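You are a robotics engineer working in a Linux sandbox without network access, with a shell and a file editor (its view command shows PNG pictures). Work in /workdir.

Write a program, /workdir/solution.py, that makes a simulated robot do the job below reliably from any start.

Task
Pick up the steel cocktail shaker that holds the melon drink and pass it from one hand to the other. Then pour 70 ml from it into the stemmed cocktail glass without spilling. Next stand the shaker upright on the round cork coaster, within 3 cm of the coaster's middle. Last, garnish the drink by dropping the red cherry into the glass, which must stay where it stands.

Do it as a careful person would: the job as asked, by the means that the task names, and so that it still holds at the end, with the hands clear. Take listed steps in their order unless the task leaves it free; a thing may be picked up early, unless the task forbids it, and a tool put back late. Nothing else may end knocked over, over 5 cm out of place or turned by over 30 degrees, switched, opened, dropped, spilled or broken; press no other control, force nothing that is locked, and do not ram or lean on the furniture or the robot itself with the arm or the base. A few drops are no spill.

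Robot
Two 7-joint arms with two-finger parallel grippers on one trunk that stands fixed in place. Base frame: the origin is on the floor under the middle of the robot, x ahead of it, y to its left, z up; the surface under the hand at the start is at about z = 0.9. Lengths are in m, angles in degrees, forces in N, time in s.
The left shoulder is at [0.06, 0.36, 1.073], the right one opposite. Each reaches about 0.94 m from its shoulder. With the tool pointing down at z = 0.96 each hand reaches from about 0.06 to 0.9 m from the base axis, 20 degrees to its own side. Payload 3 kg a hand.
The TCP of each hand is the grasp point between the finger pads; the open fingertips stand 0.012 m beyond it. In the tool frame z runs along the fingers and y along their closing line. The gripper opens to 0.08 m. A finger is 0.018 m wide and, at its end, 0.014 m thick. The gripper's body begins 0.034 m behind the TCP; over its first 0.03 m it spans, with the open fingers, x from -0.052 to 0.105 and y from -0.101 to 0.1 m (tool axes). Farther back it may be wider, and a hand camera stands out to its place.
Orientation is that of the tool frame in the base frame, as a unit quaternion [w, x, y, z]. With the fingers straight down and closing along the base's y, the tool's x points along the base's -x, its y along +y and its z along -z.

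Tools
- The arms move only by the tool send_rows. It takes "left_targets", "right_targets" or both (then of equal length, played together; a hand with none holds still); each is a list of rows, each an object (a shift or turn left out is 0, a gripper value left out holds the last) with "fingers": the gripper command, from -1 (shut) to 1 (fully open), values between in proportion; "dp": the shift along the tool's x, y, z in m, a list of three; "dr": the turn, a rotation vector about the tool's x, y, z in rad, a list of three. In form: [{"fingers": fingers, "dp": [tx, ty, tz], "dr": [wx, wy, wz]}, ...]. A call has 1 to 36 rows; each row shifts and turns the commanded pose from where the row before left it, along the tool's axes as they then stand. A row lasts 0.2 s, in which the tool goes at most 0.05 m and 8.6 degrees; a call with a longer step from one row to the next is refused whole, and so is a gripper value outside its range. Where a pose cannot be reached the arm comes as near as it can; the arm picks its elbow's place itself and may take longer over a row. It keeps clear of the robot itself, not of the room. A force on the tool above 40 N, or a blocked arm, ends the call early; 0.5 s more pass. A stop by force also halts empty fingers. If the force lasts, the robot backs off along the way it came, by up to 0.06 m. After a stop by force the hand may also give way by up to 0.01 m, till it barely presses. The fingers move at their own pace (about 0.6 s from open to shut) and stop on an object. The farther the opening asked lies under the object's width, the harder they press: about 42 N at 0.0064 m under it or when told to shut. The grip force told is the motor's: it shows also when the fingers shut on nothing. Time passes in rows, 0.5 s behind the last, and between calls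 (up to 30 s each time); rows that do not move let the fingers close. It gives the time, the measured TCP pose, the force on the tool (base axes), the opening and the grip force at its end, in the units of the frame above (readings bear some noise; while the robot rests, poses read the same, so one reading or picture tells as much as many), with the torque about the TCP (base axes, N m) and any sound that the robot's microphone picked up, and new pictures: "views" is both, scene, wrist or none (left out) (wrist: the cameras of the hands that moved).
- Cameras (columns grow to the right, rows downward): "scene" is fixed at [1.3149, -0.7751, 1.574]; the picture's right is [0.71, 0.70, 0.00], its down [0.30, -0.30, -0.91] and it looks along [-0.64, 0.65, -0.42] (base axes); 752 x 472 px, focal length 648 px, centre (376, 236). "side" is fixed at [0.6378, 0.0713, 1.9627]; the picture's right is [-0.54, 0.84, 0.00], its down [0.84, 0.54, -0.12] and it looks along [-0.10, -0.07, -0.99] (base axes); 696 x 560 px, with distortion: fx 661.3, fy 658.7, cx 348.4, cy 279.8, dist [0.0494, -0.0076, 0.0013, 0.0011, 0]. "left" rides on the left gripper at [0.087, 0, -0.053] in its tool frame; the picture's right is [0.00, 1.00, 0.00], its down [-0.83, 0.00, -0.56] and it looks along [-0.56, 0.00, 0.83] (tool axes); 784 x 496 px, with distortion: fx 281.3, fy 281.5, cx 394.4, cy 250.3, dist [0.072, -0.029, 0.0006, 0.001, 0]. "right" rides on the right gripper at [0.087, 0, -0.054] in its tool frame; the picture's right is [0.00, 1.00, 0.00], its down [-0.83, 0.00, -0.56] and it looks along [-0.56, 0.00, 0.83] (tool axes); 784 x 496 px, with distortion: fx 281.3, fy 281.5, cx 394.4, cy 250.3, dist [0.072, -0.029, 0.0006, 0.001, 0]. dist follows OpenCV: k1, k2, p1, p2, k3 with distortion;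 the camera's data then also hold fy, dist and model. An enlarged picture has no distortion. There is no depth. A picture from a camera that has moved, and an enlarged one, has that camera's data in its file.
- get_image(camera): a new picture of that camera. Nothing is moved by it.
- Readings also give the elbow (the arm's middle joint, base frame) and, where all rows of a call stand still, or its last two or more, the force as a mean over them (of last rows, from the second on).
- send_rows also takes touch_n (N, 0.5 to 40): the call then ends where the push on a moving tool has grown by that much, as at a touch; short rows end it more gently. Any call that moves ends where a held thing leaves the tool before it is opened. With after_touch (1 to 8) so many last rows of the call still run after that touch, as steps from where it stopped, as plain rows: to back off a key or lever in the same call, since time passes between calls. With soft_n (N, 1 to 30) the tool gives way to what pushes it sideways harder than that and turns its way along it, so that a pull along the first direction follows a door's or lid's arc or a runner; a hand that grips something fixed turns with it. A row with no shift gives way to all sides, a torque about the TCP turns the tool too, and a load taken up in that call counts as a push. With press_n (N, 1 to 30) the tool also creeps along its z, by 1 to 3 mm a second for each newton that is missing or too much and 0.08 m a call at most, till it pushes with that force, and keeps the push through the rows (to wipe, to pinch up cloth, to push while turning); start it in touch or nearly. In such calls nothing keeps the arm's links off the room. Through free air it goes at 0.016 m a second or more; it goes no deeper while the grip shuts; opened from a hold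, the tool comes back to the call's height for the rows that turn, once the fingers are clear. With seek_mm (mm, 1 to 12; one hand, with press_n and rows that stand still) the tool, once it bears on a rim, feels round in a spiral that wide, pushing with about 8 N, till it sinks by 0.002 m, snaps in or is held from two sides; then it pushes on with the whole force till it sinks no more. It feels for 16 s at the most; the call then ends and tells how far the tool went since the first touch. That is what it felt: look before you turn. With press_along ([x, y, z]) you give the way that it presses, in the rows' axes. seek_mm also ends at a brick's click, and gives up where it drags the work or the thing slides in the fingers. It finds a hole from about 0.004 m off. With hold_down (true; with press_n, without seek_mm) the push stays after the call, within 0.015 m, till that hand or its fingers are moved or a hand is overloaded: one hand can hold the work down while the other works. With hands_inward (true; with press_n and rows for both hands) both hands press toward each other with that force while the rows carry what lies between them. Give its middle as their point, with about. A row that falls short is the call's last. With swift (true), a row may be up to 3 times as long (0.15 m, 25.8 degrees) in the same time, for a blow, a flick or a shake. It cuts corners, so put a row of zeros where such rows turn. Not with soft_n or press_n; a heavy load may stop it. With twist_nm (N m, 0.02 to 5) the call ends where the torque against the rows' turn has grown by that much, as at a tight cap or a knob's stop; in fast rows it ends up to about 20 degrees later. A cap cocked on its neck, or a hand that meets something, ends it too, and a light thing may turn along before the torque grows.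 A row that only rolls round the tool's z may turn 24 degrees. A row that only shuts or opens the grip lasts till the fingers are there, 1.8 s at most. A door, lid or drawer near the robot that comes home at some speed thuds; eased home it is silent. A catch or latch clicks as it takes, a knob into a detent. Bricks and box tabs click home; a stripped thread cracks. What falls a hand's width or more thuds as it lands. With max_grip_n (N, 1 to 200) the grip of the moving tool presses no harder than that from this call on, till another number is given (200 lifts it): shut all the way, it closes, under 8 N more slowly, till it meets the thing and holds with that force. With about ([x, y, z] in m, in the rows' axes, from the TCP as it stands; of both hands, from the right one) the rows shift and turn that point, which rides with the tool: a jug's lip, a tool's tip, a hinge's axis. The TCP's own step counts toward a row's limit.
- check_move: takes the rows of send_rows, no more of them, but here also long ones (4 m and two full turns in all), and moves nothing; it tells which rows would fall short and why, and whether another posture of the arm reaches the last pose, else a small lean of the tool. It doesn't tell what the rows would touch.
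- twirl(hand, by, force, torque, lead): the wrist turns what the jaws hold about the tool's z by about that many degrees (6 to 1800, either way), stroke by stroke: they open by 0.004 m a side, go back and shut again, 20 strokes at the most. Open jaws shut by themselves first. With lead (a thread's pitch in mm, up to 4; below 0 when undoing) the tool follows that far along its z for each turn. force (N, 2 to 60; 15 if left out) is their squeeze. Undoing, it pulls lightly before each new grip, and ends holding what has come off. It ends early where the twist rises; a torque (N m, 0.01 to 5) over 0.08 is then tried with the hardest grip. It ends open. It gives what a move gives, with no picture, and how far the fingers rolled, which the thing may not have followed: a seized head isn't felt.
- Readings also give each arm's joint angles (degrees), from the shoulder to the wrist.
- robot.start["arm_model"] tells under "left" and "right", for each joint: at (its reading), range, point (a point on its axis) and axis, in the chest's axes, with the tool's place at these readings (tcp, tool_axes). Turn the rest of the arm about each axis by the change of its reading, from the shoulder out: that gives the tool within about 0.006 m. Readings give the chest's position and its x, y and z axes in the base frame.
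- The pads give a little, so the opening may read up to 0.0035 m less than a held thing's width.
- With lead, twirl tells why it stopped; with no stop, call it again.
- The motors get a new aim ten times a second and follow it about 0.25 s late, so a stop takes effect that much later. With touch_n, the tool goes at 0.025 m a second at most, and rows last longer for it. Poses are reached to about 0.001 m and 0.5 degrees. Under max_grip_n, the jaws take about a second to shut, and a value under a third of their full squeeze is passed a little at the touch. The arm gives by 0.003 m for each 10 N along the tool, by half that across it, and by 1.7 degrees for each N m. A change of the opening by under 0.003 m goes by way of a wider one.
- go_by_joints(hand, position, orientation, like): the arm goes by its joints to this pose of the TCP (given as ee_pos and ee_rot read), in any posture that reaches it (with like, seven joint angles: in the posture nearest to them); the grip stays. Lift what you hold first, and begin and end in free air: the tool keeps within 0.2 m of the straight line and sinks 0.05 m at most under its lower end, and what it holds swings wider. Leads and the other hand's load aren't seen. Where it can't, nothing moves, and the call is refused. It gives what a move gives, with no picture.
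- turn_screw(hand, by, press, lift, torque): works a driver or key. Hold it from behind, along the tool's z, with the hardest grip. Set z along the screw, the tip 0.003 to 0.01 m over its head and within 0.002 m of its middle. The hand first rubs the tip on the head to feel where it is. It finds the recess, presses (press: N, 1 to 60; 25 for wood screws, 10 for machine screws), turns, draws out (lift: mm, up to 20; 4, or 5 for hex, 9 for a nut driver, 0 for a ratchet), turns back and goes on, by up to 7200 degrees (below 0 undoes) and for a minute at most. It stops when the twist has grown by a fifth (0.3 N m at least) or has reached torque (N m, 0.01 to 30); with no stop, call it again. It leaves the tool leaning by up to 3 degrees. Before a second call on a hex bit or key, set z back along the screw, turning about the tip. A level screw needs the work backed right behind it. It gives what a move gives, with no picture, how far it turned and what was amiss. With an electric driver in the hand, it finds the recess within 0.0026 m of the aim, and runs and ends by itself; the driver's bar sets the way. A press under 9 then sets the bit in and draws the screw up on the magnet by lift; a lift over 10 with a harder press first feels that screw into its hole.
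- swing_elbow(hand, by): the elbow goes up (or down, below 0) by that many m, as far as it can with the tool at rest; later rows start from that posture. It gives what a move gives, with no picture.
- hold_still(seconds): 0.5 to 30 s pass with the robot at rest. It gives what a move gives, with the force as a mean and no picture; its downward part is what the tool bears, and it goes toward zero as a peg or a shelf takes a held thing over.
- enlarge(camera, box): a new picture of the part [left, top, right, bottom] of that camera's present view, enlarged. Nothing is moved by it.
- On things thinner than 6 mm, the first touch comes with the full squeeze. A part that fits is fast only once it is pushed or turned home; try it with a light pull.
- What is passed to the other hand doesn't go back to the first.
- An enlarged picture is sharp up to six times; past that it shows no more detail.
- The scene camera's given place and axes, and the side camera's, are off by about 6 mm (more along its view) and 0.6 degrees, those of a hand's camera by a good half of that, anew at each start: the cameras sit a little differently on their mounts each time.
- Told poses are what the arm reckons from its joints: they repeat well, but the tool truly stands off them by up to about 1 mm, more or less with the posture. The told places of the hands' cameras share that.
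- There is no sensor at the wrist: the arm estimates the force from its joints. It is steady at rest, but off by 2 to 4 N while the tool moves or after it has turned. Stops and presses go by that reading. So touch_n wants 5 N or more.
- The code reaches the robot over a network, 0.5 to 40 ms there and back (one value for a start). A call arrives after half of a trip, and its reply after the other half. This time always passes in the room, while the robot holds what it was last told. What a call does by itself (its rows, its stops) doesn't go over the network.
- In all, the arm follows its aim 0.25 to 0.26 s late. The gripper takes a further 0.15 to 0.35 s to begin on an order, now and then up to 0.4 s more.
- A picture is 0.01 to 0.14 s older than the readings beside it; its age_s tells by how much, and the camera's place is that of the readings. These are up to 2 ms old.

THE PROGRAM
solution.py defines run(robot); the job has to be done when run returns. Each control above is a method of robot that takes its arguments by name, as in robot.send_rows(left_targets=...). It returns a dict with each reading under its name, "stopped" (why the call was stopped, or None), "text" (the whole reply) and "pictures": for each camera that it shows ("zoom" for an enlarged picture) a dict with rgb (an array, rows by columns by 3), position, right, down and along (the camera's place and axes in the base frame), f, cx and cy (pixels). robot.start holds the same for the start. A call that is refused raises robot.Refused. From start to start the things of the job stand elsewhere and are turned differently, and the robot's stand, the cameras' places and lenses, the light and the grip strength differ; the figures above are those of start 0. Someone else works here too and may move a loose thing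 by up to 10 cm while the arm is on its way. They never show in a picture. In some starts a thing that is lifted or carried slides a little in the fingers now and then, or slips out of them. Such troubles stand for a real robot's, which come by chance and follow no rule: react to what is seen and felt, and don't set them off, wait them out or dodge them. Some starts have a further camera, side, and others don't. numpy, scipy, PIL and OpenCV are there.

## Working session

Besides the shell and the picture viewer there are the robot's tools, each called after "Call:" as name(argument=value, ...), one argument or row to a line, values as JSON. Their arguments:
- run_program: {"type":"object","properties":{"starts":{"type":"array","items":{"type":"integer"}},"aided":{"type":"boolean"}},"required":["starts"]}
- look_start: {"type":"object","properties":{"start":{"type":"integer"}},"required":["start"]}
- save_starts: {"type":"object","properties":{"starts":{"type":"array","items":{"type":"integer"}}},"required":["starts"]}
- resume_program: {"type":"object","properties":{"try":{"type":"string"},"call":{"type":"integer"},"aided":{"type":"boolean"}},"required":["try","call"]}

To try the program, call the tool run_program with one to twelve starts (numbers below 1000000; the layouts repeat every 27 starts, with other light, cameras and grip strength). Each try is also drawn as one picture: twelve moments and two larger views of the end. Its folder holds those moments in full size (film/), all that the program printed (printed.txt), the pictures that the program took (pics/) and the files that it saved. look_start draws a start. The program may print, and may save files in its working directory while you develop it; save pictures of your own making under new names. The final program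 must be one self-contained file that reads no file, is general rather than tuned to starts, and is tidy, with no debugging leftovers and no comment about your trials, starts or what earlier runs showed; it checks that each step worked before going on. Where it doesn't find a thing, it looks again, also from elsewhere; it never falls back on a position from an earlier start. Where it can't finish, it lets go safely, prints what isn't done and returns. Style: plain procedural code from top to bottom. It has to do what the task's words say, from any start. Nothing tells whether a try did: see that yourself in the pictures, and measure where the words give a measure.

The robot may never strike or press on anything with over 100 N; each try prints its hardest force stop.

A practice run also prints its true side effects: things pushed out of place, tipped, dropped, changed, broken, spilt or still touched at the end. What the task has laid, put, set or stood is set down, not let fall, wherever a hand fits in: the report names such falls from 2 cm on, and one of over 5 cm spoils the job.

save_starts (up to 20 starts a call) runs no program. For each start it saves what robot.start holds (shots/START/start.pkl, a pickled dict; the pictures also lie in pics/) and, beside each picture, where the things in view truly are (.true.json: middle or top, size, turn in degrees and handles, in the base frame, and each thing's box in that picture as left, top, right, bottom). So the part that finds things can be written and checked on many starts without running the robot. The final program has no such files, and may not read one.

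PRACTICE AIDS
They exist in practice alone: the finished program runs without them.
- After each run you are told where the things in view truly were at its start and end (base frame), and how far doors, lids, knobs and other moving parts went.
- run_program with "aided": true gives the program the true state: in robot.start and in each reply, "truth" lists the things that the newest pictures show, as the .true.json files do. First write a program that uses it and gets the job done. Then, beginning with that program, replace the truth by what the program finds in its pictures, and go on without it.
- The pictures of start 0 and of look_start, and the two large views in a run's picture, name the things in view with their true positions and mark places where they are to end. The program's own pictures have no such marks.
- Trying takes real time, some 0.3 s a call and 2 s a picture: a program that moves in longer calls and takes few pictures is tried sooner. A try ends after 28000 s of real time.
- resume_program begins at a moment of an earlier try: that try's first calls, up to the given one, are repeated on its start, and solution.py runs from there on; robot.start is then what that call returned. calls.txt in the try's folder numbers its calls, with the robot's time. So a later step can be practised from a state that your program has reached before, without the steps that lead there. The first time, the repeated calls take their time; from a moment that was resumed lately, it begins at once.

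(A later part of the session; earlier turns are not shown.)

View /workdir/tmp/m.png

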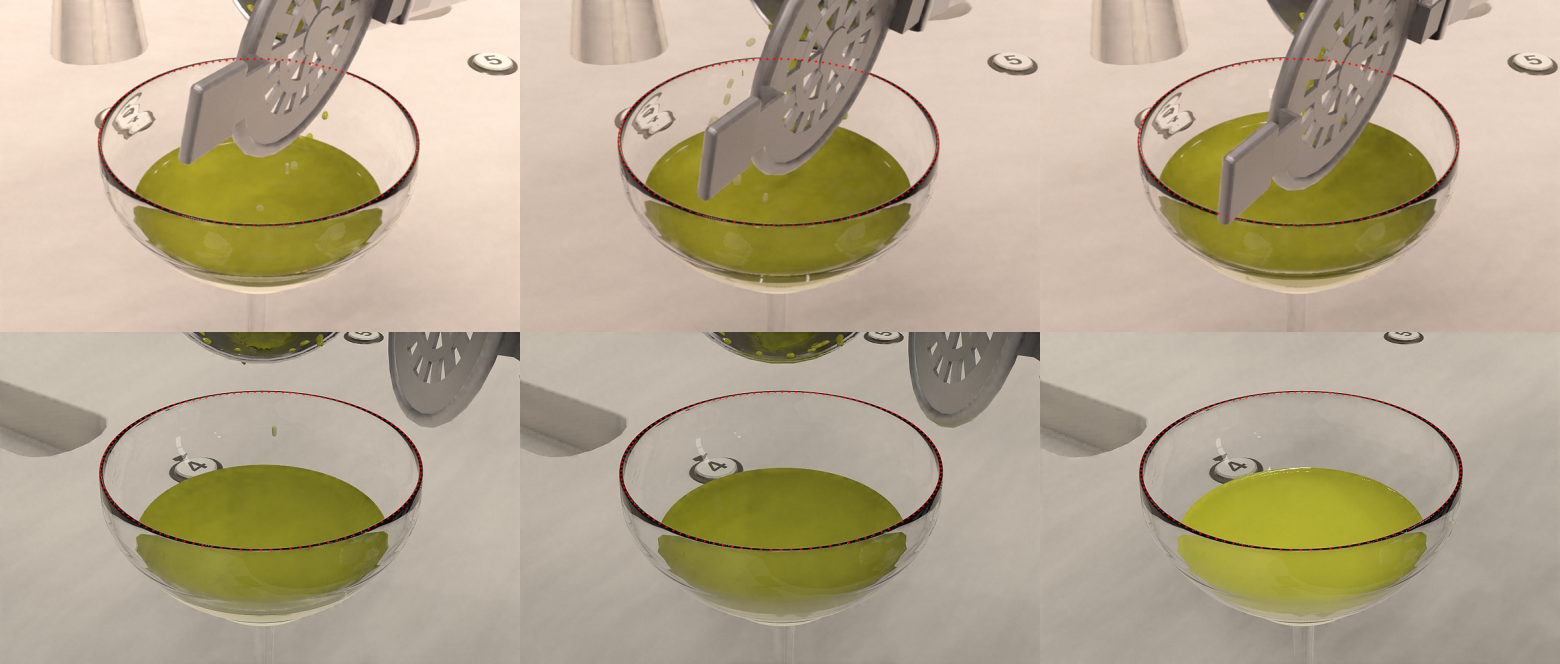

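```bash
cd /workdir && cat mk.sh && wc -l src/*.py && cat src/a_base.py src/b_vision.py
```

```text
#!/bin/bash
cd /workdir; if [ "$1" = dev ]; then cat src/[a-z]_*.py > solution.py; else cat src/[a-y]_*.py > solution.py; fi; python3 -m py_compile solution.py && wc -l solution.py
  120 src/a_base.py
  350 src/b_vision.py
  142 src/c_arms.py
  129 src/d_moves.py
  140 src/e_look.py
   27 src/f_meter.py
  354 src/g_steps.py
   72 src/z_dev.py
 1334 total
"""Serve a melon cocktail.

The left hand lifts the shaker by its barrel and passes it to the right hand, which takes it by
the block on its back. The right hand pours in small steps while the left hand's camera meters
the drink in the glass, then stands the shaker on the coaster. Last, the cherry is dropped in.

A pose is a pair (position, rotation matrix). Lengths are in m and angles in degrees.
"""
from itertools import product
from types import SimpleNamespace

import cv2
import numpy as np
from scipy.spatial.transform import Rotation

AHEAD, LEFT, UP = np.eye(3)
HANDS = ("left", "right")
TABLE = 0.9
WORK_AREA = ((0.40, 1.00), (-0.62, 0.75))

# The shaker's frame: origin under the barrel's middle, z up its axis, x toward the block.
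BARREL_R, RIM_R, SHAKER_H = 0.0335, 0.035, 0.158
BLOCKS = ((0.033, 0.066, 0.021, 0.002, 0.097), (0.034, 0.062, 0.018, 0.100, 0.147))
FLAPS = ((50, 0.0535, 0.035), (-50, 0.047, 0.031))
GLASS_R, GLASS_TOP = 0.05, TABLE + 0.14
# The inside of the glass's bowl: its radius at depths under the rim.
BOWL_DEPTHS = np.array([0.0, 10, 17, 22.4, 27.2, 33.8, 40.6, 45, 48, 49]) / 1000
BOWL_RADII = np.array([49.3, 48.9, 47.4, 45.1, 42.0, 36.8, 28.1, 19.5, 10, 0]) / 1000
COASTER_R, COASTER_TOP = 0.05, TABLE + 0.006
CHERRY_R, CHERRY_Z = 0.011, TABLE + 0.010

CAMERA_AT, CAMERA_DIP = np.array([0.087, 0.0, -0.0534]), 34.3
BARREL_GRIP_H, BLOCK_GRIP_H, LIP_AZIMUTH = 0.108, 0.076, -130
POUR_ML = 70
CARRY_Z = GLASS_TOP + 0.035
CLEAR_Z = 1.33


class Setback(Exception):
    """Something did not go as planned."""


# ---------------------------------------------------------------- geometry

def unit(v):
    return v / np.linalg.norm(v, axis=-1, keepdims=True)


def turn(axis, degrees):
    return Rotation.from_rotvec(np.radians(degrees) * np.asarray(axis, float)).as_matrix()


def heading(degrees):
    return np.array([np.cos(np.radians(degrees)), np.sin(np.radians(degrees)), 0.0])


def bearing(v):
    return np.degrees(np.arctan2(v[1], v[0]))


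def at_height(p, z):
    return np.array([p[0], p[1], z])


def apart(a, b):
    """Horizontal distance."""
    return float(np.hypot(a[0] - b[0], a[1] - b[1]))


def chain(a, b):
    return a[0] + a[1] @ b[0], a[1] @ b[1]


def inverse(a):
    return -a[1].T @ a[0], a[1].T


def shifted(pose, up=0.0, back=0.0):
    """The pose raised, and drawn back along its own z."""
    return pose[0] + up * UP - back * pose[1][:, 2], pose[1]


def rotation_vector(R):
    v = np.array([R[2, 1] - R[1, 2], R[0, 2] - R[2, 0], R[1, 0] - R[0, 1]]) / 2
    sine, cosine = np.linalg.norm(v), (np.trace(R) - 1) / 2
    if cosine < -0.9:
        return Rotation.from_matrix(R).as_rotvec()
    return v if sine < 1e-9 else v / sine * np.arctan2(sine, cosine)


def gap(a, b):
    """Distance and angle between two poses."""
    return np.linalg.norm(a[0] - b[0]), np.degrees(np.linalg.norm(rotation_vector(a[1].T @ b[1])))


def tilt_of(R):
    return np.degrees(np.arccos(np.clip(R[2, 2], -1, 1)))


def tool_axes(azimuth, pitch, camera_on_top=True):
    """The fingers point to the azimuth, pitch degrees below level, and close on a level line."""
    p = np.radians(pitch)
    z = heading(azimuth) * np.cos(p) - UP * np.sin(p)
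    x = (heading(azimuth) * np.sin(p) + UP * np.cos(p)) * (1 if camera_on_top else -1)
    return np.c_[x, np.cross(z, x), z]


def between(start, poses, step, degrees):
    """Poses at small steps along the straight lines from start through the given poses."""
    out = []
    for end in poses:
        distance, angle = gap(start, end)
        n = max(1, int(np.ceil(max(distance / step, angle / degrees))))
        spin = rotation_vector(start[1].T @ end[1])
        for k in np.arange(1, n + 1) / n:
            out.append((start[0] + k * (end[0] - start[0]), start[1] @ turn(spin, np.degrees(k))))
        start = end
    return out


# ---------------------------------------------------------------- pictures

def project(pic, points):
    """Pixels of points in the base frame; those far out of view land outside the picture."""
    axes = np.array([pic["right"], pic["down"], pic["along"]])
    c = (points - pic["position"]) @ axes.T
    depth = np.maximum(c[..., 2], 1e-3)
    x, y = c[..., 0] / depth, c[..., 1] / depth
    if "dist" in pic:
        k1, k2, p1, p2, k3 = pic["dist"]
        r2 = np.minimum(x * x + y * y, 2.8)
        radial = 1 + r2 * (k1 + r2 * (k2 + r2 * k3))
        x, y = x * radial + p2 * r2 + 2 * x * (p1 * y + p2 * x) * (r2 < 2.8), \
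            y * radial + p1 * r2 + 2 * y * (p1 * y + p2 * x) * (r2 < 2.8)
    return np.stack([pic["f"] * x + pic["cx"], pic.get("fy", pic["f"]) * y + pic["cy"]], axis=-1)


def sight_line(pic, pixel):
    xy = (np.asarray(pixel, float) - [pic["cx"], pic["cy"]]) / [pic["f"], pic.get("fy", pic["f"])]
    if "dist" in pic:
        xy = cv2.undistortPoints(xy.reshape(1, 1, 2), np.eye(3), np.asarray(pic["dist"], float)).ravel()
    return unit(xy[0] * pic["right"] + xy[1] * pic["down"] + pic["along"])


def on_level(pic, pixel, z):
    line = sight_line(pic, pixel)
    return pic["position"] + line * (z - pic["position"][2]) / min(line[2], -1e-6)


def in_picture(pic, pixels, border=2):
    size = np.array(pic["rgb"].shape[1::-1])
    return np.all((pixels > border) & (pixels < size - 1 - border), axis=-1)


def sample(image, pixels):
    """Image values at an array of pixels (rows x columns x 2); zero outside."""
    maps = np.clip(pixels, -10, 5000).astype(np.float32)
    return np.concatenate([cv2.remap(image, maps[k:k + 30000], None, cv2.INTER_LINEAR)
                           for k in range(0, len(maps), 30000)])


def shrunk(pic, factor):
    small = {key: pic[key] for key in ("position", "right", "down", "along", "dist", "camera") if key in pic}
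    return dict(small, rgb=cv2.resize(pic["rgb"], None, fx=1 / factor, fy=1 / factor, interpolation=cv2.INTER_AREA),
                f=pic["f"] / factor, fy=pic.get("fy", pic["f"]) / factor,
                cx=(pic["cx"] + 0.5) / factor - 0.5, cy=(pic["cy"] + 0.5) / factor - 0.5)


def log_grey(pic):
    if "grey" not in pic:
        pic["grey"] = cv2.GaussianBlur(np.log(pic["rgb"].mean(axis=2, dtype=np.float32) + 30), (0, 0), 0.9)
    return pic["grey"]


def colours(pic):
    """The picture's colours relative to the white of the bar top."""
    if "colours" not in pic:
        rgb = cv2.GaussianBlur(pic["rgb"].astype(np.float32), (0, 0), 0.8)
        flat = rgb[::3, ::3].reshape(-1, 3)
        darkest = flat.min(axis=1)
        low, high = np.percentile(darkest, [75, 95])
        pic["colours"] = rgb / np.maximum(np.median(flat[(darkest >= low) & (darkest <= high)], axis=0), 1)
    return pic["colours"]


def edge_field(pic, blur):
    """The direction of nearby edges as (cos, sin) of the doubled angle, weak where there are none."""
    if ("edges", blur) not in pic:
        gy, gx = np.gradient(log_grey(pic))
        xx, yy, xy = (cv2.GaussianBlur(a, (0, 0), blur) for a in (gx * gx, gy * gy, gx * gy))
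        pic["edges", blur] = np.dstack([yy - xx, -2 * xy]) / (xx + yy + 0.015 ** 2)[..., None]
    return pic["edges", blur]


def pad_offset(pic, tool):
    """How far a hand's camera sits from its told place (tool axes), judged by the open finger pads."""
    grey = colours(pic).mean(axis=2)
    lhs, rhs = np.zeros((3, 3)), np.zeros(3)
    for side in (-1, 1):
        pad = np.array([0.004, side * 0.0433, 0.0])
        u, v = project(pic, tool[0] + tool[1] @ pad).astype(int)
        dark = np.zeros(grey.shape, np.uint8)
        window = np.s_[v - 65:v + 65, u - 60:u + 60]
        dark[window] = grey[window] < 0.24
        dark = cv2.morphologyEx(dark, cv2.MORPH_OPEN, np.ones((13, 13), np.uint8))
        _, _, stats, middles = cv2.connectedComponentsWithStats(dark)
        fitting = [m for s, m in zip(stats[1:], middles[1:]) if 1800 < s[4] < 4600]
        if len(fitting) != 1:
            return None
        line = tool[1].T @ sight_line(pic, fitting[0])
        across = np.eye(3) - np.outer(line, line)
        lhs, rhs = lhs + across, rhs + across @ pad
    offset = np.linalg.solve(lhs, rhs) - CAMERA_AT
    return offset if np.linalg.norm(offset) < 0.016 else None


# ---------------------------------------------------------------- outlines and their fit to pictures

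def circle(middle, radius, n=48, u=(1, 0, 0), v=(0, 1, 0)):
    """An outline is an array of rows (point, tangent)."""
    a = np.linspace(0, 2 * np.pi, n, endpoint=False)[:, None]
    return np.hstack([np.asarray(middle) + radius * (np.cos(a) * u + np.sin(a) * v), np.cos(a) * v - np.sin(a) * u])


def segment(a, b):
    a, b = np.asarray(a, float), np.asarray(b, float)
    n = int(np.linalg.norm(b - a) / 0.005)
    return np.hstack([a + (np.arange(n)[:, None] + 0.5) / n * (b - a), np.tile(unit(b - a), (n, 1))])


def flap_axes(azimuth, reach):
    """Middle, hinge direction and upward direction of the open lid or strainer."""
    out = heading(azimuth)
    rise = UP * np.cos(np.radians(13)) + out * np.sin(np.radians(13))
    return reach * out + 0.2 * UP, np.cross(UP, out), rise


def inside_shaker(p):
    inside = (np.hypot(p[..., 0], p[..., 1]) < BARREL_R - 0.001) & (abs(p[..., 2] - 0.079) < 0.077)
    for x0, x1, half, z0, z1 in BLOCKS:
        inside |= np.all((p > [x0, 0.001 - half, z0]) & (p < [x1 - 0.001, half - 0.001, z1 - 0.001]), axis=-1)
    for azimuth, reach, radius in FLAPS:
        middle, along, rise = flap_axes(azimuth, reach)
        d = p - middle
        inside |= (np.hypot(d @ along, d @ rise) < radius - 0.002) & (abs(d @ np.cross(along, rise)) < 0.003)
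    return inside


def shaker_outline(eye):
    """The shaker's edges that can be seen from a point, all in the shaker's frame."""
    parts = [circle([0, 0, SHAKER_H - 0.001], RIM_R), circle([0, 0, SHAKER_H], 0.0325), circle([0, 0, 0.001], 0.0345)]
    spread = np.degrees(np.arccos(min(1.0, BARREL_R / np.hypot(eye[0], eye[1]))))
    for side in (-1, 1):
        flank = BARREL_R * heading(bearing(eye) + side * spread)
        parts.append(segment(flank + 0.01 * UP, flank + 0.15 * UP))
    for x0, x1, half, z0, z1 in BLOCKS:
        parts += [segment([x1, y, z0], [x1, y, z1]) for y in (-half, half)]
        for z in (z0, z1):
            parts += [segment([x1, -half, z], [x1, half, z])] + [segment([x0, y, z], [x1, y, z]) for y in (-half, half)]
    for azimuth, reach, radius in FLAPS:
        middle, along, rise = flap_axes(azimuth, reach)
        parts.append(circle(middle, radius, 36, along, rise))
    outline = np.vstack(parts)
    points = outline[:, None, :3]
    toward_eye = points + unit(eye - points) * np.arange(0.005, 0.2, 0.004)[:, None]
    return outline[~inside_shaker(toward_eye).any(axis=1)]


def glass_outline(eye):
    """The glass's rim, about the rim's middle."""
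    return circle([0, 0, 0], GLASS_R, 120)


def draw_outline(pic, outline, positions, rotations):
    """Pixels and unit tangents of an outline at many poses."""
    points = outline[:, :3] @ rotations.transpose(0, 2, 1) + positions[:, None]
    pixels = project(pic, points)
    ahead = project(pic, points + 1e-4 * outline[:, 3:] @ rotations.transpose(0, 2, 1)) - pixels
    return pixels, ahead / (np.linalg.norm(ahead, axis=-1, keepdims=True) + 1e-9)


def edge_support(pic, pixels, tangents, blur):
    """For each drawn outline, how well the picture's edges run along it (0 for clutter, 1 at best)."""
    field = sample(edge_field(pic, blur), pixels)
    tx, ty = tangents[..., 0], tangents[..., 1]
    return (field[..., 0] * (tx * tx - ty * ty) + field[..., 1] * 2 * tx * ty).mean(axis=-1)


def varied(pose, modes, amounts):
    """Poses near a pose. A mode is a shift and a rotation vector in the thing's own frame."""
    twists = amounts @ modes
    return pose[0] + twists[:, :3] @ pose[1].T, pose[1] @ Rotation.from_rotvec(twists[:, 3:]).as_matrix()


def shift_mode(direction, length):
    return np.r_[length * np.asarray(direction, float), 0, 0, 0]


def turn_mode(axis, degrees, pivot=(0, 0, 0)):
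    spin = np.radians(degrees) * np.asarray(axis, float)
    return np.r_[np.cross(pivot, spin), spin]


def outlines_at(pics, outline_from, pose, modes, amounts):
    positions, rotations = varied(pose, modes, amounts[None])
    return [outline_from(rotations[0].T @ (pic["position"] - positions[0])) for pic in pics]


def rough_fit(pics, outline_from, pose, modes, seed):
    """The amounts of the modes that lay the outline near edges, by a shrinking random search."""
    rng = np.random.default_rng(seed)
    best, spread = np.zeros(len(modes)), np.eye(len(modes))
    for blur, count in ((6, 3000), (4, 1000), (4, 600), (2.5, 500), (2.5, 400), (1.5, 400)):
        trials = np.vstack([best, rng.multivariate_normal(best, spread, count)])
        score = -0.002 * (trials ** 2).sum(axis=1)
        for pic, outline in zip(pics, outlines_at(pics, outline_from, pose, modes, best)):
            score += edge_support(pic, *draw_outline(pic, outline[::2], *varied(pose, modes, trials)), blur) / len(pics)
        elite = trials[np.argsort(-score)[:count // 40]]
        best, spread = elite[0], np.cov(elite.T) + 0.03 * spread
    return best


def edge_strength(grey, pixels, normals):
    return abs(sample(grey, pixels + normals) - sample(grey, pixels - normals))


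def line_strength(grey, pixels, normals):
    beside = (sample(grey, pixels + 2.5 * normals) + sample(grey, pixels - 2.5 * normals)) / 2
    return np.maximum(beside - sample(grey, pixels), 0)


def fine_fit(pics, outline_from, pose, modes, best, strength):
    """Settle the outline on the nearest edges or dark lines by least squares. Returns the pose and its support."""
    n = len(modes)
    for reach in (6, 5, 4, 3, 3, 3):
        offsets = np.arange(-reach, reach + 0.01, 0.25)
        nudged = varied(pose, modes, best + np.vstack([np.zeros(n), 1e-3 * np.eye(n)]))
        rows, misses, strengths = [], [], []
        for pic, outline in zip(pics, outlines_at(pics, outline_from, pose, modes, best)):
            pixels, tangents = draw_outline(pic, outline, *nudged)
            seen = in_picture(pic, pixels[0], reach + 2)
            if seen.mean() < 0.15:
                return pose, 0.0
            pixels, normals = pixels[:, seen], tangents[0, seen] @ [[0, 1], [-1, 0]]
            line = pixels[0][:, None] + offsets[:, None] * normals[:, None]
            slope = strength(log_grey(pic), line, normals[:, None])
            peak = np.argmax(slope * np.exp(-0.5 * (offsets / reach) ** 2), axis=1)
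            strengths.append(slope[np.arange(len(peak)), peak] * (abs(offsets[peak]) < reach))
            misses.append(offsets[peak])
            rows.append(((pixels[1:] - pixels[0]) * normals).sum(axis=2).T / 1e-3)
        rows, misses, strengths = np.vstack(rows), np.concatenate(misses), np.concatenate(strengths)
        step = np.zeros(n)
        for _ in range(4):
            weights = 0.1 * strengths / (strengths + 0.05) / (1 + ((misses - rows @ step) / (reach / 2)) ** 2)
            step = np.linalg.solve(rows.T @ (weights[:, None] * rows) + np.eye(n), rows.T @ (weights * misses) - best)
        best = best + step
    positions, rotations = varied(pose, modes, best[None])
    support = []
    for pic, outline in zip(pics, outlines_at(pics, outline_from, pose, modes, best)):
        pixels, tangents = draw_outline(pic, outline, positions, rotations)
        seen = in_picture(pic, pixels[0])
        support.append(edge_support(pic, pixels[:, seen], tangents[:, seen], 1.5)[0] if seen.any() else 0.0)
    return (positions[0], rotations[0]), float(np.mean(support))


def fit_outline(pics, outline_from, pose, modes, searches=1, strength=edge_strength):
    """Fit a thing's pose to the pictures. The modes tell how far it is likely to be from the given pose.

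    Returns the pose and its support: roughly the share of the outline that lies on edges.
    """
    modes = np.array(modes)
    starts = [np.zeros(len(modes))] + [rough_fit(pics, outline_from, pose, modes, seed) for seed in range(searches)]
    return max((fine_fit(pics, outline_from, pose, modes, start, strength) for start in starts), key=lambda fit: fit[1])


# ---------------------------------------------------------------- searching the bar top

def table_grid(z, step=0.005):
    xs, ys = (np.arange(low, high, step) for low, high in WORK_AREA)
    return np.stack(np.meshgrid(xs, ys, [z], indexing="ij"), axis=-1)[:, :, 0]


def best_places(grid, score, count):
    """The highest peaks of a score over the grid."""
    peaks = np.argwhere(score >= cv2.dilate(score, np.ones((13, 13), np.uint8)))
    peaks = sorted(peaks, key=lambda k: -score[tuple(k)])[:count]
    return [(grid[tuple(k)], float(score[tuple(k)])) for k in peaks]


def search_round_thing(pics, rings, flanks=None):
    """Likely places of an upright thing made of rings (radius, height) and perhaps a round wall."""
    grid = table_grid(TABLE)
    places = grid.reshape(-1, 3)
    outline = np.vstack([circle([0, 0, z], radius, n) for radius, z, n in rings])
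    total = np.zeros(grid.shape[:2], np.float32)
    for pic in pics:
        points = places[:, None] + outline[:, :3]
        tangents = np.broadcast_to(outline[:, 3:], points.shape)
        if flanks:
            across = unit(np.cross(UP, places - pic["position"]))
            wall = np.stack([places + side * flanks[0] * across + z * UP
                             for side in (-1, 1) for z in np.linspace(0.02, flanks[1], 10)], axis=1)
            points = np.concatenate([points, wall], axis=1)
            tangents = np.concatenate([tangents, np.broadcast_to(UP, wall.shape)], axis=1)
        pixels = project(pic, points)
        ahead = project(pic, points + 1e-4 * tangents) - pixels
        ahead /= np.linalg.norm(ahead, axis=-1, keepdims=True) + 1e-9
        score = np.maximum(edge_support(pic, pixels, ahead, 1.5), 0).reshape(total.shape).astype(np.float32)
        slack = 3 if pic["camera"] in HANDS else 7
        total += cv2.dilate(score, np.ones((slack, slack), np.uint8)) ** 2 + 0.3 * score ** 2 * (slack == 3)
    return best_places(grid, total, 3)


def search_shaker(pics):
    return search_round_thing(pics, [(RIM_R, SHAKER_H, 24)], (BARREL_R, 0.15))


def search_glass(pics):
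    return search_round_thing(pics, [(GLASS_R, GLASS_TOP - TABLE, 36), (0.032, 0.002, 10)])


def find_coaster(pic):
    """The middle of the cork disc and the share of it that is seen, or None."""
    grid = table_grid(COASTER_TOP - 0.001, 0.002)
    c = cv2.GaussianBlur(colours(pic), (0, 0), 1.0)
    red, green, blue = c[..., 0], c[..., 1], c[..., 2]
    cork = (red > 0.3) & (blue < 0.72 * red) & (green < 0.9 * red) & (green > 0.5 * red) & (blue < green)
    cork = sample(cork.astype(np.float32), project(pic, grid))
    radius = np.hypot(*np.mgrid[-32:33, -32:33]) * 0.002
    disc = np.clip((COASTER_R - radius) / 0.002 + 0.5, 0, 1)
    kernel = (disc - 1.5 * (1 - disc) * (radius < 0.064)) / disc.sum()
    score = cv2.filter2D(cork, -1, kernel.astype(np.float32), borderType=cv2.BORDER_CONSTANT)
    share = float(score.max())
    if share < 0.45:
        return None
    return at_height(grid[score > share - 0.02].mean(axis=0), COASTER_TOP), share


def red_patches(pic):
    """Middle, area and box of each patch of deep red."""
    c = colours(pic)
    red = (c[..., 0] > 0.12) & (np.maximum(c[..., 1], c[..., 2]) < 0.55 * c[..., 0]) & (c[..., 1] < c[..., 2] + 0.15 * c[..., 0])
    red = cv2.morphologyEx(red.astype(np.uint8), cv2.MORPH_CLOSE, np.ones((3, 3), np.uint8))
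    hulls = [cv2.convexHull(contour) for contour in cv2.findContours(red, cv2.RETR_EXTERNAL, cv2.CHAIN_APPROX_NONE)[0]]
    moments = [cv2.moments(hull) for hull in hulls]
    return [(np.array([m["m10"], m["m01"]]) / m["m00"], m["m00"]) for m in moments if m["m00"] > 12]


def ball_area(pic, point):
    """The area in pixels that a cherry at this point would cover."""
    line = unit(point - pic["position"])
    u = unit(np.cross(line, pic["right"]))
    return cv2.contourArea(project(pic, circle(point, CHERRY_R, 16, u, np.cross(line, u))[:, :3]).astype(np.float32))


def find_cherry(pic):
    """A red ball of the right size with bare bar top around it, and how well it fits; or None."""
    found = []
    for middle, area in red_patches(pic):
        point = on_level(pic, middle, CHERRY_Z)
        if not all(low < value < high for value, (low, high) in zip(point, WORK_AREA)):
            continue
        size = area / ball_area(pic, point)
        around = sample(colours(pic), project(pic, circle(at_height(point, TABLE), 0.028, 24)[None, :, :3]))[0]
        bare = np.mean(around.min(axis=1) > 0.55)
        if 0.4 < size < 1.5 and bare > 0.45:
            found.append((point, bare * min(size, 0.8) / 0.8))
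    return max(found, key=lambda f: f[1]) if found else None
```

```bash
cd /workdir && cat src/c_arms.py src/d_moves.py src/e_look.py
```

```text
# ---------------------------------------------------------------- a model of the arms

def read_arm(start, hand):
    model = start["arm_model"][hand]
    chest, chest_axes = np.array(start["chest position"]), np.array(start["chest axes"]).T
    axes = unit(np.array(model["axis"]) @ chest_axes.T)
    low, high = np.radians(model["range"]).T
    return {"at": np.radians(model["at"]), "low": low, "high": high, "axes": axes,
            "points": np.array(model["point"]) @ chest_axes.T + chest,
            "skew": np.array([np.cross(np.eye(3), axis) for axis in axes]),
            "tcp": chest_axes @ model["tcp"] + chest,
            "tool": Rotation.from_matrix(chest_axes @ np.array(model["tool_axes"]).T).as_matrix()}


def arm_frames(arm, q):
    """Tool positions and rotations, and the joints' points and axes, for rows of joint angles (rad)."""
    change = (q - arm["at"])[..., None, None]
    turns = np.eye(3) + np.sin(change) * arm["skew"] + (1 - np.cos(change)) * (arm["skew"] @ arm["skew"])
    R, t = np.tile(np.eye(3), (len(q), 1, 1)), np.zeros((len(q), 3))
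    points, axes = np.empty((2, len(q), 7, 3))
    for i in range(7):
        points[:, i], axes[:, i] = R @ arm["points"][i] + t, R @ arm["axes"][i]
        R = R @ turns[:, i]
        t = points[:, i] - R @ arm["points"][i]
    return R @ arm["tcp"] + t, R @ arm["tool"], points, axes


def solve_joints(arm, q, positions, rotations, rounds, ease):
    """Joint angles near q for the tool poses, eased away from the limits, and by how much they miss."""
    for k in range(rounds + 1):
        tcp, R, points, axes = arm_frames(arm, q)
        twist = np.cross(R, rotations, axis=1).sum(axis=2) / 2
        miss = np.hstack([positions - tcp, 0.3 * twist])
        if k == rounds:
            return q, np.linalg.norm(miss, axis=1) + ((R * rotations).sum(axis=(1, 2)) < 0)
        J = np.concatenate([np.cross(axes, tcp[:, None] - points), 0.3 * axes], axis=2).transpose(0, 2, 1)
        drift = -ease * (k < rounds - 2) * (2 * (q - arm["low"]) / (arm["high"] - arm["low"]) - 1)[..., None] ** 5
        Jt = J.transpose(0, 2, 1)
        step = (drift + Jt @ np.linalg.solve(J @ Jt + 1e-4 * np.eye(6), miss[..., None] - J @ drift))[..., 0]
        step /= np.maximum(1, abs(step).max(axis=1, keepdims=True) / 0.35)
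        q = np.clip(q + step, arm["low"], arm["high"])


def joint_margin(arm, q):
    return np.degrees(np.minimum(q - arm["low"], arm["high"] - q).min(axis=-1))


def postures_at(arm, pose, count=6):
    """Some clearly different postures that reach a pose with the elbow up."""
    seeds = np.random.default_rng(0).uniform([-60, -50, -60, 50, -150, 20, -150], [60, 60, 60, 160, 150, 140, 100], (80, 7))
    q, miss = solve_joints(arm, np.radians(seeds), pose[0][None], pose[1][None], 40, 0.1)
    fitting = q[(miss < 0.001) & (joint_margin(arm, q) > 8) & (abs(q[:, [0, 2]]).max(axis=1) < np.radians(75))]
    chosen = []
    for posture in sorted(fitting, key=lambda f: abs(f[2])):
        if all(abs(posture - other).max() > np.radians(18) for other in chosen):
            chosen.append(posture)
    return chosen[:count]


# ---------------------------------------------------------------- keeping clear

# Balls are rows (x, y, z, radius). Obstacles are upright drums with rounded edges:
# rows (x, y, radius, bottom, top, rounding).
HAND_BALLS = np.array([[0, y, -0.066, 0.034] for y in (-0.07, -0.035, 0, 0.035, 0.07)]
                      + [[-0.028, 0, -0.066, 0.026], [0.045, 0, -0.07, 0.028], [0.082, 0, -0.066, 0.03],
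                         [0, 0, -0.13, 0.047], [0, 0, -0.18, 0.05], [0, 0, -0.22, 0.052]])
SHAKER_BALLS = np.array([[0, 0, z, 0.038] for z in (0.03, 0.065, 0.1, 0.135)]
                        + [[0.047, 0, z, 0.026] for z in (0.02, 0.055, 0.09, 0.125)]
                        + [[*(reach * heading(azimuth))[:2], 0.208, 0.045] for azimuth, reach, _ in FLAPS])
DRUMS = {"glass": [(0, 0, GLASS_R + 0.002, 0.085, 0.14), (0, 0, 0.034, 0, 0.085)],
         "cherry": [(0, 0, CHERRY_R, 0, 0.021)],
         "coaster": [],
         "shaker": [(0, 0, 0.036, 0, 0.165), (0.048, 0, 0.026, 0, 0.155)]
         + [(*(reach * heading(azimuth))[:2], radius, 0.16, 0.265) for azimuth, reach, radius in FLAPS]}


def placed(pose, balls):
    return np.c_[balls[:, :3] @ pose[1].T + pose[0], balls[:, 3]]


def finger_balls(width):
    return np.array([[0, side * (width / 2 + out), z, radius] for side in (-1, 1)
                     for out, z, radius in ((0.006, 0.002, 0.011), (0.011, -0.02, 0.015))])


def arm_balls(arm, q, tool_balls):
    """For each posture, the given balls of its tool frame and then balls that cover the links."""
    tcp, R, points, axes = arm_frames(arm, q)
    shoulder, elbow, wrist, side = points[:, 1], points[:, 3], points[:, 4], axes[:, 5]
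    forearm = axes[:, 4] * np.sign((axes[:, 4] * (wrist - elbow)).sum(axis=1, keepdims=True))
    links = [(shoulder, 0.11), ((shoulder + points[:, 2]) / 2, 0.08), (points[:, 2], 0.08), (elbow, 0.1),
             (wrist - 0.3 * forearm, 0.07), (wrist - 0.21 * forearm, 0.062), (wrist, 0.06),
             (wrist + 0.045 * side, 0.058), (wrist + 0.085 * side, 0.048), (wrist - 0.02 * side, 0.06),
             (wrist - 0.07 * forearm + 0.085 * side, 0.04), (wrist - 0.14 * forearm + 0.06 * side, 0.045)]
    riding = np.concatenate([tool_balls[..., :3] @ R.transpose(0, 2, 1) + tcp[:, None], tool_balls[..., 3:]], axis=2)
    return np.concatenate([riding] + [np.c_[middle, np.full(len(q), radius)][:, None] for middle, radius in links], axis=1)


def as_obstacles(balls):
    x, y, z, radius = balls.T
    return np.c_[x, y, 0 * x, z, z, radius]


def clearance(balls, obstacles):
    """The least distance from each set of balls to its obstacles."""
    x, y, z, radius = np.moveaxis(balls.astype(np.float32), -1, 0)[..., None]
    ox, oy, wide, bottom, top, rounding = np.moveaxis(obstacles.astype(np.float32), -1, 0)[..., None, :]
    beside = np.maximum(np.sqrt((x - ox) ** 2 + (y - oy) ** 2) - wide, 0)
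    beyond = np.maximum(np.maximum(bottom - z, z - top), 0)
    return (np.sqrt(beside ** 2 + beyond ** 2) - rounding - radius).min(axis=(-1, -2), initial=1)


def rehearse(arm, postures, paths):
    """Grade paths on the model, each from its own posture: 0 if it cannot be done, 1 with room to spare.

    A path is a list of straight legs (end pose, balls that ride on the tool, obstacles).
    """
    q = np.array(postures)
    grade = np.ones(len(q))
    positions, rotations = arm_frames(arm, q)[:2]
    for legs in zip(*paths):
        poses, riding, obstacles = zip(*legs)
        ends, end_rotations = (np.array(part) for part in zip(*poses))
        riding, obstacles = np.array(riding), np.array(obstacles)
        spins = Rotation.from_matrix(rotations.transpose(0, 2, 1) @ end_rotations).as_rotvec()
        steps = 1 + int(max(np.linalg.norm(ends - positions, axis=1).max() / 0.04, np.linalg.norm(spins, axis=1).max() / 0.2))
        for k in np.arange(1, steps + 1) / steps:
            live = np.flatnonzero(grade > 0)
            if not len(live):
                return np.zeros(len(q))
            before = q[live]
            q[live], miss = solve_joints(arm, before, (positions + k * (ends - positions))[live],
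                                         rotations[live] @ Rotation.from_rotvec(k * spins[live]).as_matrix(), 3, 0)
            balls = arm_balls(arm, q[live], riding[live])
            links_height = (balls[..., 2] - balls[..., 3])[:, riding.shape[1]:].min(axis=1) - TABLE
            grade[live] = np.min([grade[live], miss < 0.002, (joint_margin(arm, q[live]) - 2) / 13,
                                  (40 - np.degrees(abs(q[live] - before).max(axis=1))) / 15,
                                  (links_height - 0.015) / 0.045, clearance(balls, obstacles[live]) / 0.03], axis=0)
        positions, rotations = ends, end_rotations
    return np.maximum(grade, 0)


# ---------------------------------------------------------------- moving

def tool_pose(w, hand):
    return np.array(w.now[hand + "_ee_pos"]), Rotation.from_quat(np.roll(w.now[hand + "_ee_rot"], -1)).as_matrix()


def posture(w, hand):
    return np.radians(w.now[hand + "_joint angles"])


def width(w, hand):
    return w.now[hand + "_grip_width"]


def other(hand):
    return HANDS[hand == "left"]


def set_fingers(w, hand, opening, **options):
    w.now = w.robot.send_rows(**{hand + "_targets": [{"fingers": opening / 0.04 - 1}]}, **options)


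def send_path(w, hand, poses, step=0.035, degrees=7, start=None, **options):
    """Move along straight lines through the poses. Returns why the arm stopped early, or None."""
    here, rows = start or tool_pose(w, hand), []
    for pose in between(here, poses, step, degrees):
        rows.append({"dp": (here[1].T @ (pose[0] - here[0])).tolist(), "dr": rotation_vector(here[1].T @ pose[1]).tolist()})
        here = pose
    for k in range(0, len(rows), 36):
        w.now = w.robot.send_rows(**{hand + "_targets": rows[k:k + 36]}, **options)
        if w.now["stopped"]:
            return w.now["stopped"]
    return None


def move(w, hand, poses, **options):
    stopped = send_path(w, hand, poses, **options)
    distance, angle = gap(tool_pose(w, hand), poses[-1])
    if stopped or distance > 0.01 or angle > 5:
        raise Setback(f"the {hand} hand did not get there ({stopped or 'it fell short'})")


def riding_balls(opening=0.08, hold=None):
    """Balls for the hand and, given its pose in the tool frame, the shaker."""
    return np.vstack([HAND_BALLS, finger_balls(opening)] + ([placed(hold, SHAKER_BALLS)] if hold else []))


def present_balls(w, hand):
    return riding_balls(width(w, hand), w.hold if w.holder == hand else None)


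def obstacles_for(w, hand, but=()):
    """The other arm with its load and the things on the bar top, but for those named."""
    rows, beside = [], other(hand)
    if "arm" not in but:
        riding = riding_balls(width(w, beside)) if "shaker" in but else present_balls(w, beside)
        rows += list(as_obstacles(arm_balls(w.arms[beside], posture(w, beside)[None], riding[None])[0]))
    for name, pose in w.things.items():
        if name not in but:
            rows += [[*(pose[0] + pose[1] @ [x, y, 0])[:2], radius, TABLE + bottom, TABLE + top, 0]
                     for x, y, radius, bottom, top in DRUMS[name]]
    return np.reshape(rows, (-1, 6))


def best_of(grades, costs):
    """The index of the best path that can be done, or None."""
    worth = np.where(grades > 0, np.sqrt(grades) - costs, -np.inf)
    return int(np.argmax(worth)) if grades.max() > 0 else None


def choose(w, hand, paths, costs, purpose):
    """The index of the best of the paths from where the arm stands."""
    best = best_of(rehearse(w.arms[hand], [posture(w, hand)] * len(paths), paths), np.array(costs))
    if best is None:
        raise Setback(f"the {hand} hand has no clear way to {purpose}")
    return best


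def raised(pose):
    return at_height(pose[0], max(pose[0][2], CLEAR_Z)), pose[1]


def plan_approach(w, hand, paths, costs):
    """The best way onto one of the paths: straight, over the top, or over the top in another posture.

    Returns its worth, the path's index, the poses on the way and the other posture; or None.
    """
    arm, here, q = w.arms[hand], tool_pose(w, hand), posture(w, hand)
    free = present_balls(w, hand), obstacles_for(w, hand)
    over = raised(here)

    def graded(ways):
        grades = rehearse(arm, [q if new is None else new for _, _, new, _ in ways],
                          [[(pose, *free) for pose in lead] + paths[k] for k, lead, new, _ in ways])
        extra = np.array([costs[k] + cost for k, _, _, cost in ways])
        best = best_of(grades, extra)
        return [] if best is None else [(np.sqrt(grades[best]) - extra[best], *ways[best][:3])]

    ways = [(k, [here, here], None, 0.0) for k in range(len(paths))]
    ways += [(k, [over, raised(path[0][0])], None, 0.05) for k, path in enumerate(paths)]
    plans = graded(ways)
    if (not plans or plans[0][0] < 0.65 - min(costs)) and w.holder is None and rehearse(arm, [q], [[(over, *free)]])[0] > 0:
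        known, ways = {}, []
        for k, path in enumerate(paths):
            top = raised(path[0][0])
            key = top[0].tobytes() + top[1].tobytes()
            if key not in known:
                known[key] = postures_at(arm, top)
            ways += [(k, [top], new, 0.15) for new in known[key]]
        plans += graded(ways) if ways else []
    return max(plans, key=lambda plan: plan[0], default=None)


def approach(w, hand, paths, costs, purpose):
    """Bring the hand to the first pose of the best of the paths and return that path's index."""
    for _ in range(3):
        plan = plan_approach(w, hand, paths, costs)
        if plan is None:
            break
        _, k, lead, new_posture = plan
        if new_posture is None:
            move(w, hand, lead + [paths[k][0][0]])
            return k
        move(w, hand, [raised(tool_pose(w, hand))])
        w.now = w.robot.go_by_joints(hand=hand, position=lead[0][0].tolist(), like=np.degrees(new_posture).tolist(),
                                     orientation=np.roll(Rotation.from_matrix(lead[0][1]).as_quat(), 1).tolist())
    raise Setback(f"the {hand} hand has no clear way to {purpose}")


# ---------------------------------------------------------------- looking

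def corrected(w, camera, pic):
    """The picture with its camera's name and, for a hand's camera, its truer place."""
    pic = dict(pic, camera=camera)
    if camera in HANDS:
        pic["position"] = pic["position"] + tool_pose(w, camera)[1] @ w.offsets[camera]
    return pic


def picture(w, camera):
    return corrected(w, camera, w.robot.get_image(camera=camera)["pictures"][camera])


def facing(pics, point):
    """The pictures that show this point, those of the hands if there are any."""
    showing = [pic for pic in pics if (point - pic["position"]) @ pic["along"] > 0.03
               and in_picture(pic, project(pic, point), 15)]
    return [pic for pic in showing if pic["camera"] in HANDS] or showing


def best_fit(pics, guesses, outline_from, modes, height, strength):
    """The best supported fit of any guess to any one picture."""
    fits = []
    for guess in guesses:
        for pic in facing(pics, at_height(guess[0], height)):
            distance = np.linalg.norm(guess[0] - pic["position"])
            pose, support = fit_outline([pic], outline_from, guess, modes, strength=strength)
            fits.append((support - 0.3 * distance, support, pose))
    return max(fits, key=lambda fit: fit[0], default=(0, 0, None))[1:]


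def spot_shaker(w, pics):
    known = w.things.get("shaker")
    modes = [shift_mode(AHEAD, 0.01), shift_mode(LEFT, 0.01), turn_mode(UP, 20)]
    places = [place for place, _ in search_shaker(pics)[:2]]
    for spin in (0, 60, -60, 120, -120, 180):
        R = turn(UP, spin) @ (known[1] if known else np.eye(3))
        guesses = [(place, R) for place in places + ([known[0]] if known else [])]
        support, pose = best_fit(pics, guesses, shaker_outline, modes, TABLE + 0.12, edge_strength)
        if support > 0.45:
            return pose
    return None


def spot_glass(w, pics):
    places = [place for place, _ in search_glass(pics)[:2]] + ([w.things["glass"][0]] if "glass" in w.things else [])
    support, pose = best_fit(pics, [(at_height(place, GLASS_TOP), np.eye(3)) for place in places], glass_outline,
                             [shift_mode(AHEAD, 0.01), shift_mode(LEFT, 0.01)], GLASS_TOP, line_strength)
    return pose if support > 0.55 else None


def best_find(pics, find):
    """The find of the picture that shows the thing best, hands' cameras and near ones first."""
    finds = [(found, pic) for found, pic in zip(map(find, pics), pics) if found]
    worth = [fit - 0.4 * np.linalg.norm(place - pic["position"]) + 0.15 * (pic["camera"] in HANDS) for (place, fit), pic in finds]
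    return (finds[int(np.argmax(worth))][0][0], np.eye(3)) if finds else None


def spot_coaster(w, pics):
    return best_find(pics, find_coaster)


def spot_cherry(w, pics):
    return best_find(pics, find_cherry)


SPOTTERS = {"shaker": spot_shaker, "glass": spot_glass, "coaster": spot_coaster, "cherry": spot_cherry}


def spot(w, name, pics):
    """Note where the pictures show a thing. Returns how far it is from where it was, or None if unseen."""
    pose = SPOTTERS[name](w, pics)
    if pose is None:
        return None
    shift = apart(pose[0], w.things.get(name, pose)[0])
    w.things[name] = pose
    return shift


def view_pose(target, azimuth, elevation, distance):
    """The tool pose that aims the hand's camera at the target, looking along the azimuth."""
    R = tool_axes(azimuth, elevation - CAMERA_DIP)
    return target - distance * tool_axes(azimuth, elevation)[:, 2] - R @ CAMERA_AT, R


def take_view(w, hand, target, views, costs, obstacles, but=()):
    """Aim the hand's camera at the target from the best of the views (azimuth, elevation, distance)."""
    paths, kept = [], []
    for view, cost in zip(views, costs):
        pose = view_pose(target, *view)
        line = np.c_[np.linspace(target, pose[0] + pose[1] @ CAMERA_AT, 12), np.full(12, 0.01)]
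        hidden = np.clip(1 - clearance(line, obstacles_for(w, hand, but)) / 0.04, 0, 1)
        paths.append([(pose, present_balls(w, hand), obstacles)])
        kept.append(cost + 0.5 * hidden)
    return views[approach(w, hand, paths, kept, "a place to look from")]


def search(w, name):
    """Find a thing anew: with all cameras as they stand, then from other places over the bar top."""
    if spot(w, name, [picture(w, camera) for camera in w.cameras]) is not None:
        return
    for y, hand in ((0.15, "left"), (-0.15, "right"), (0.45, "left"), (-0.4, "right"), (-0.1, "left")):
        if hand == w.holder:
            continue
        views = list(product((-60, -30, 0, 30, 60), (55, 75), (0.5,)))
        try:
            take_view(w, hand, np.array([0.7, y, TABLE]), views, [abs(v[0]) / 600 for v in views], obstacles_for(w, hand))
        except Setback:
            continue
        if spot(w, name, [picture(w, hand)]) is not None:
            return
    raise Setback(f"the {name} is not to be seen")


def survey(w):
    for hand in HANDS:
        offset = pad_offset(w.robot.start["pictures"][hand], tool_pose(w, hand))
        if offset is not None:
            w.offsets[hand] = offset
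    pics = [corrected(w, camera, pic) for camera, pic in w.robot.start["pictures"].items()]
    for name in [name for name in SPOTTERS if spot(w, name, pics) is None]:
        search(w, name)


def held_shaker(w):
    return chain(tool_pose(w, w.holder), w.hold)


def measure_hold(w, pics):
    """Update the shaker's pose in the hand, where it can slide and swing between the pads."""
    tcp, R = inverse(w.hold)
    modes = [shift_mode(R[:, 0], 0.012), shift_mode(R[:, 1], 0.0015), shift_mode(R[:, 2], 0.004),
             turn_mode(R[:, 1], 8, tcp), turn_mode(UP, 3 if w.holder == "left" else 0.5)]
    pose, support = fit_outline([shrunk(pic, 2) for pic in pics], shaker_outline, held_shaker(w), modes, searches=4)
    if support > 0.4:
        w.hold = chain(inverse(tool_pose(w, w.holder)), pose)
    return support > 0.4
```

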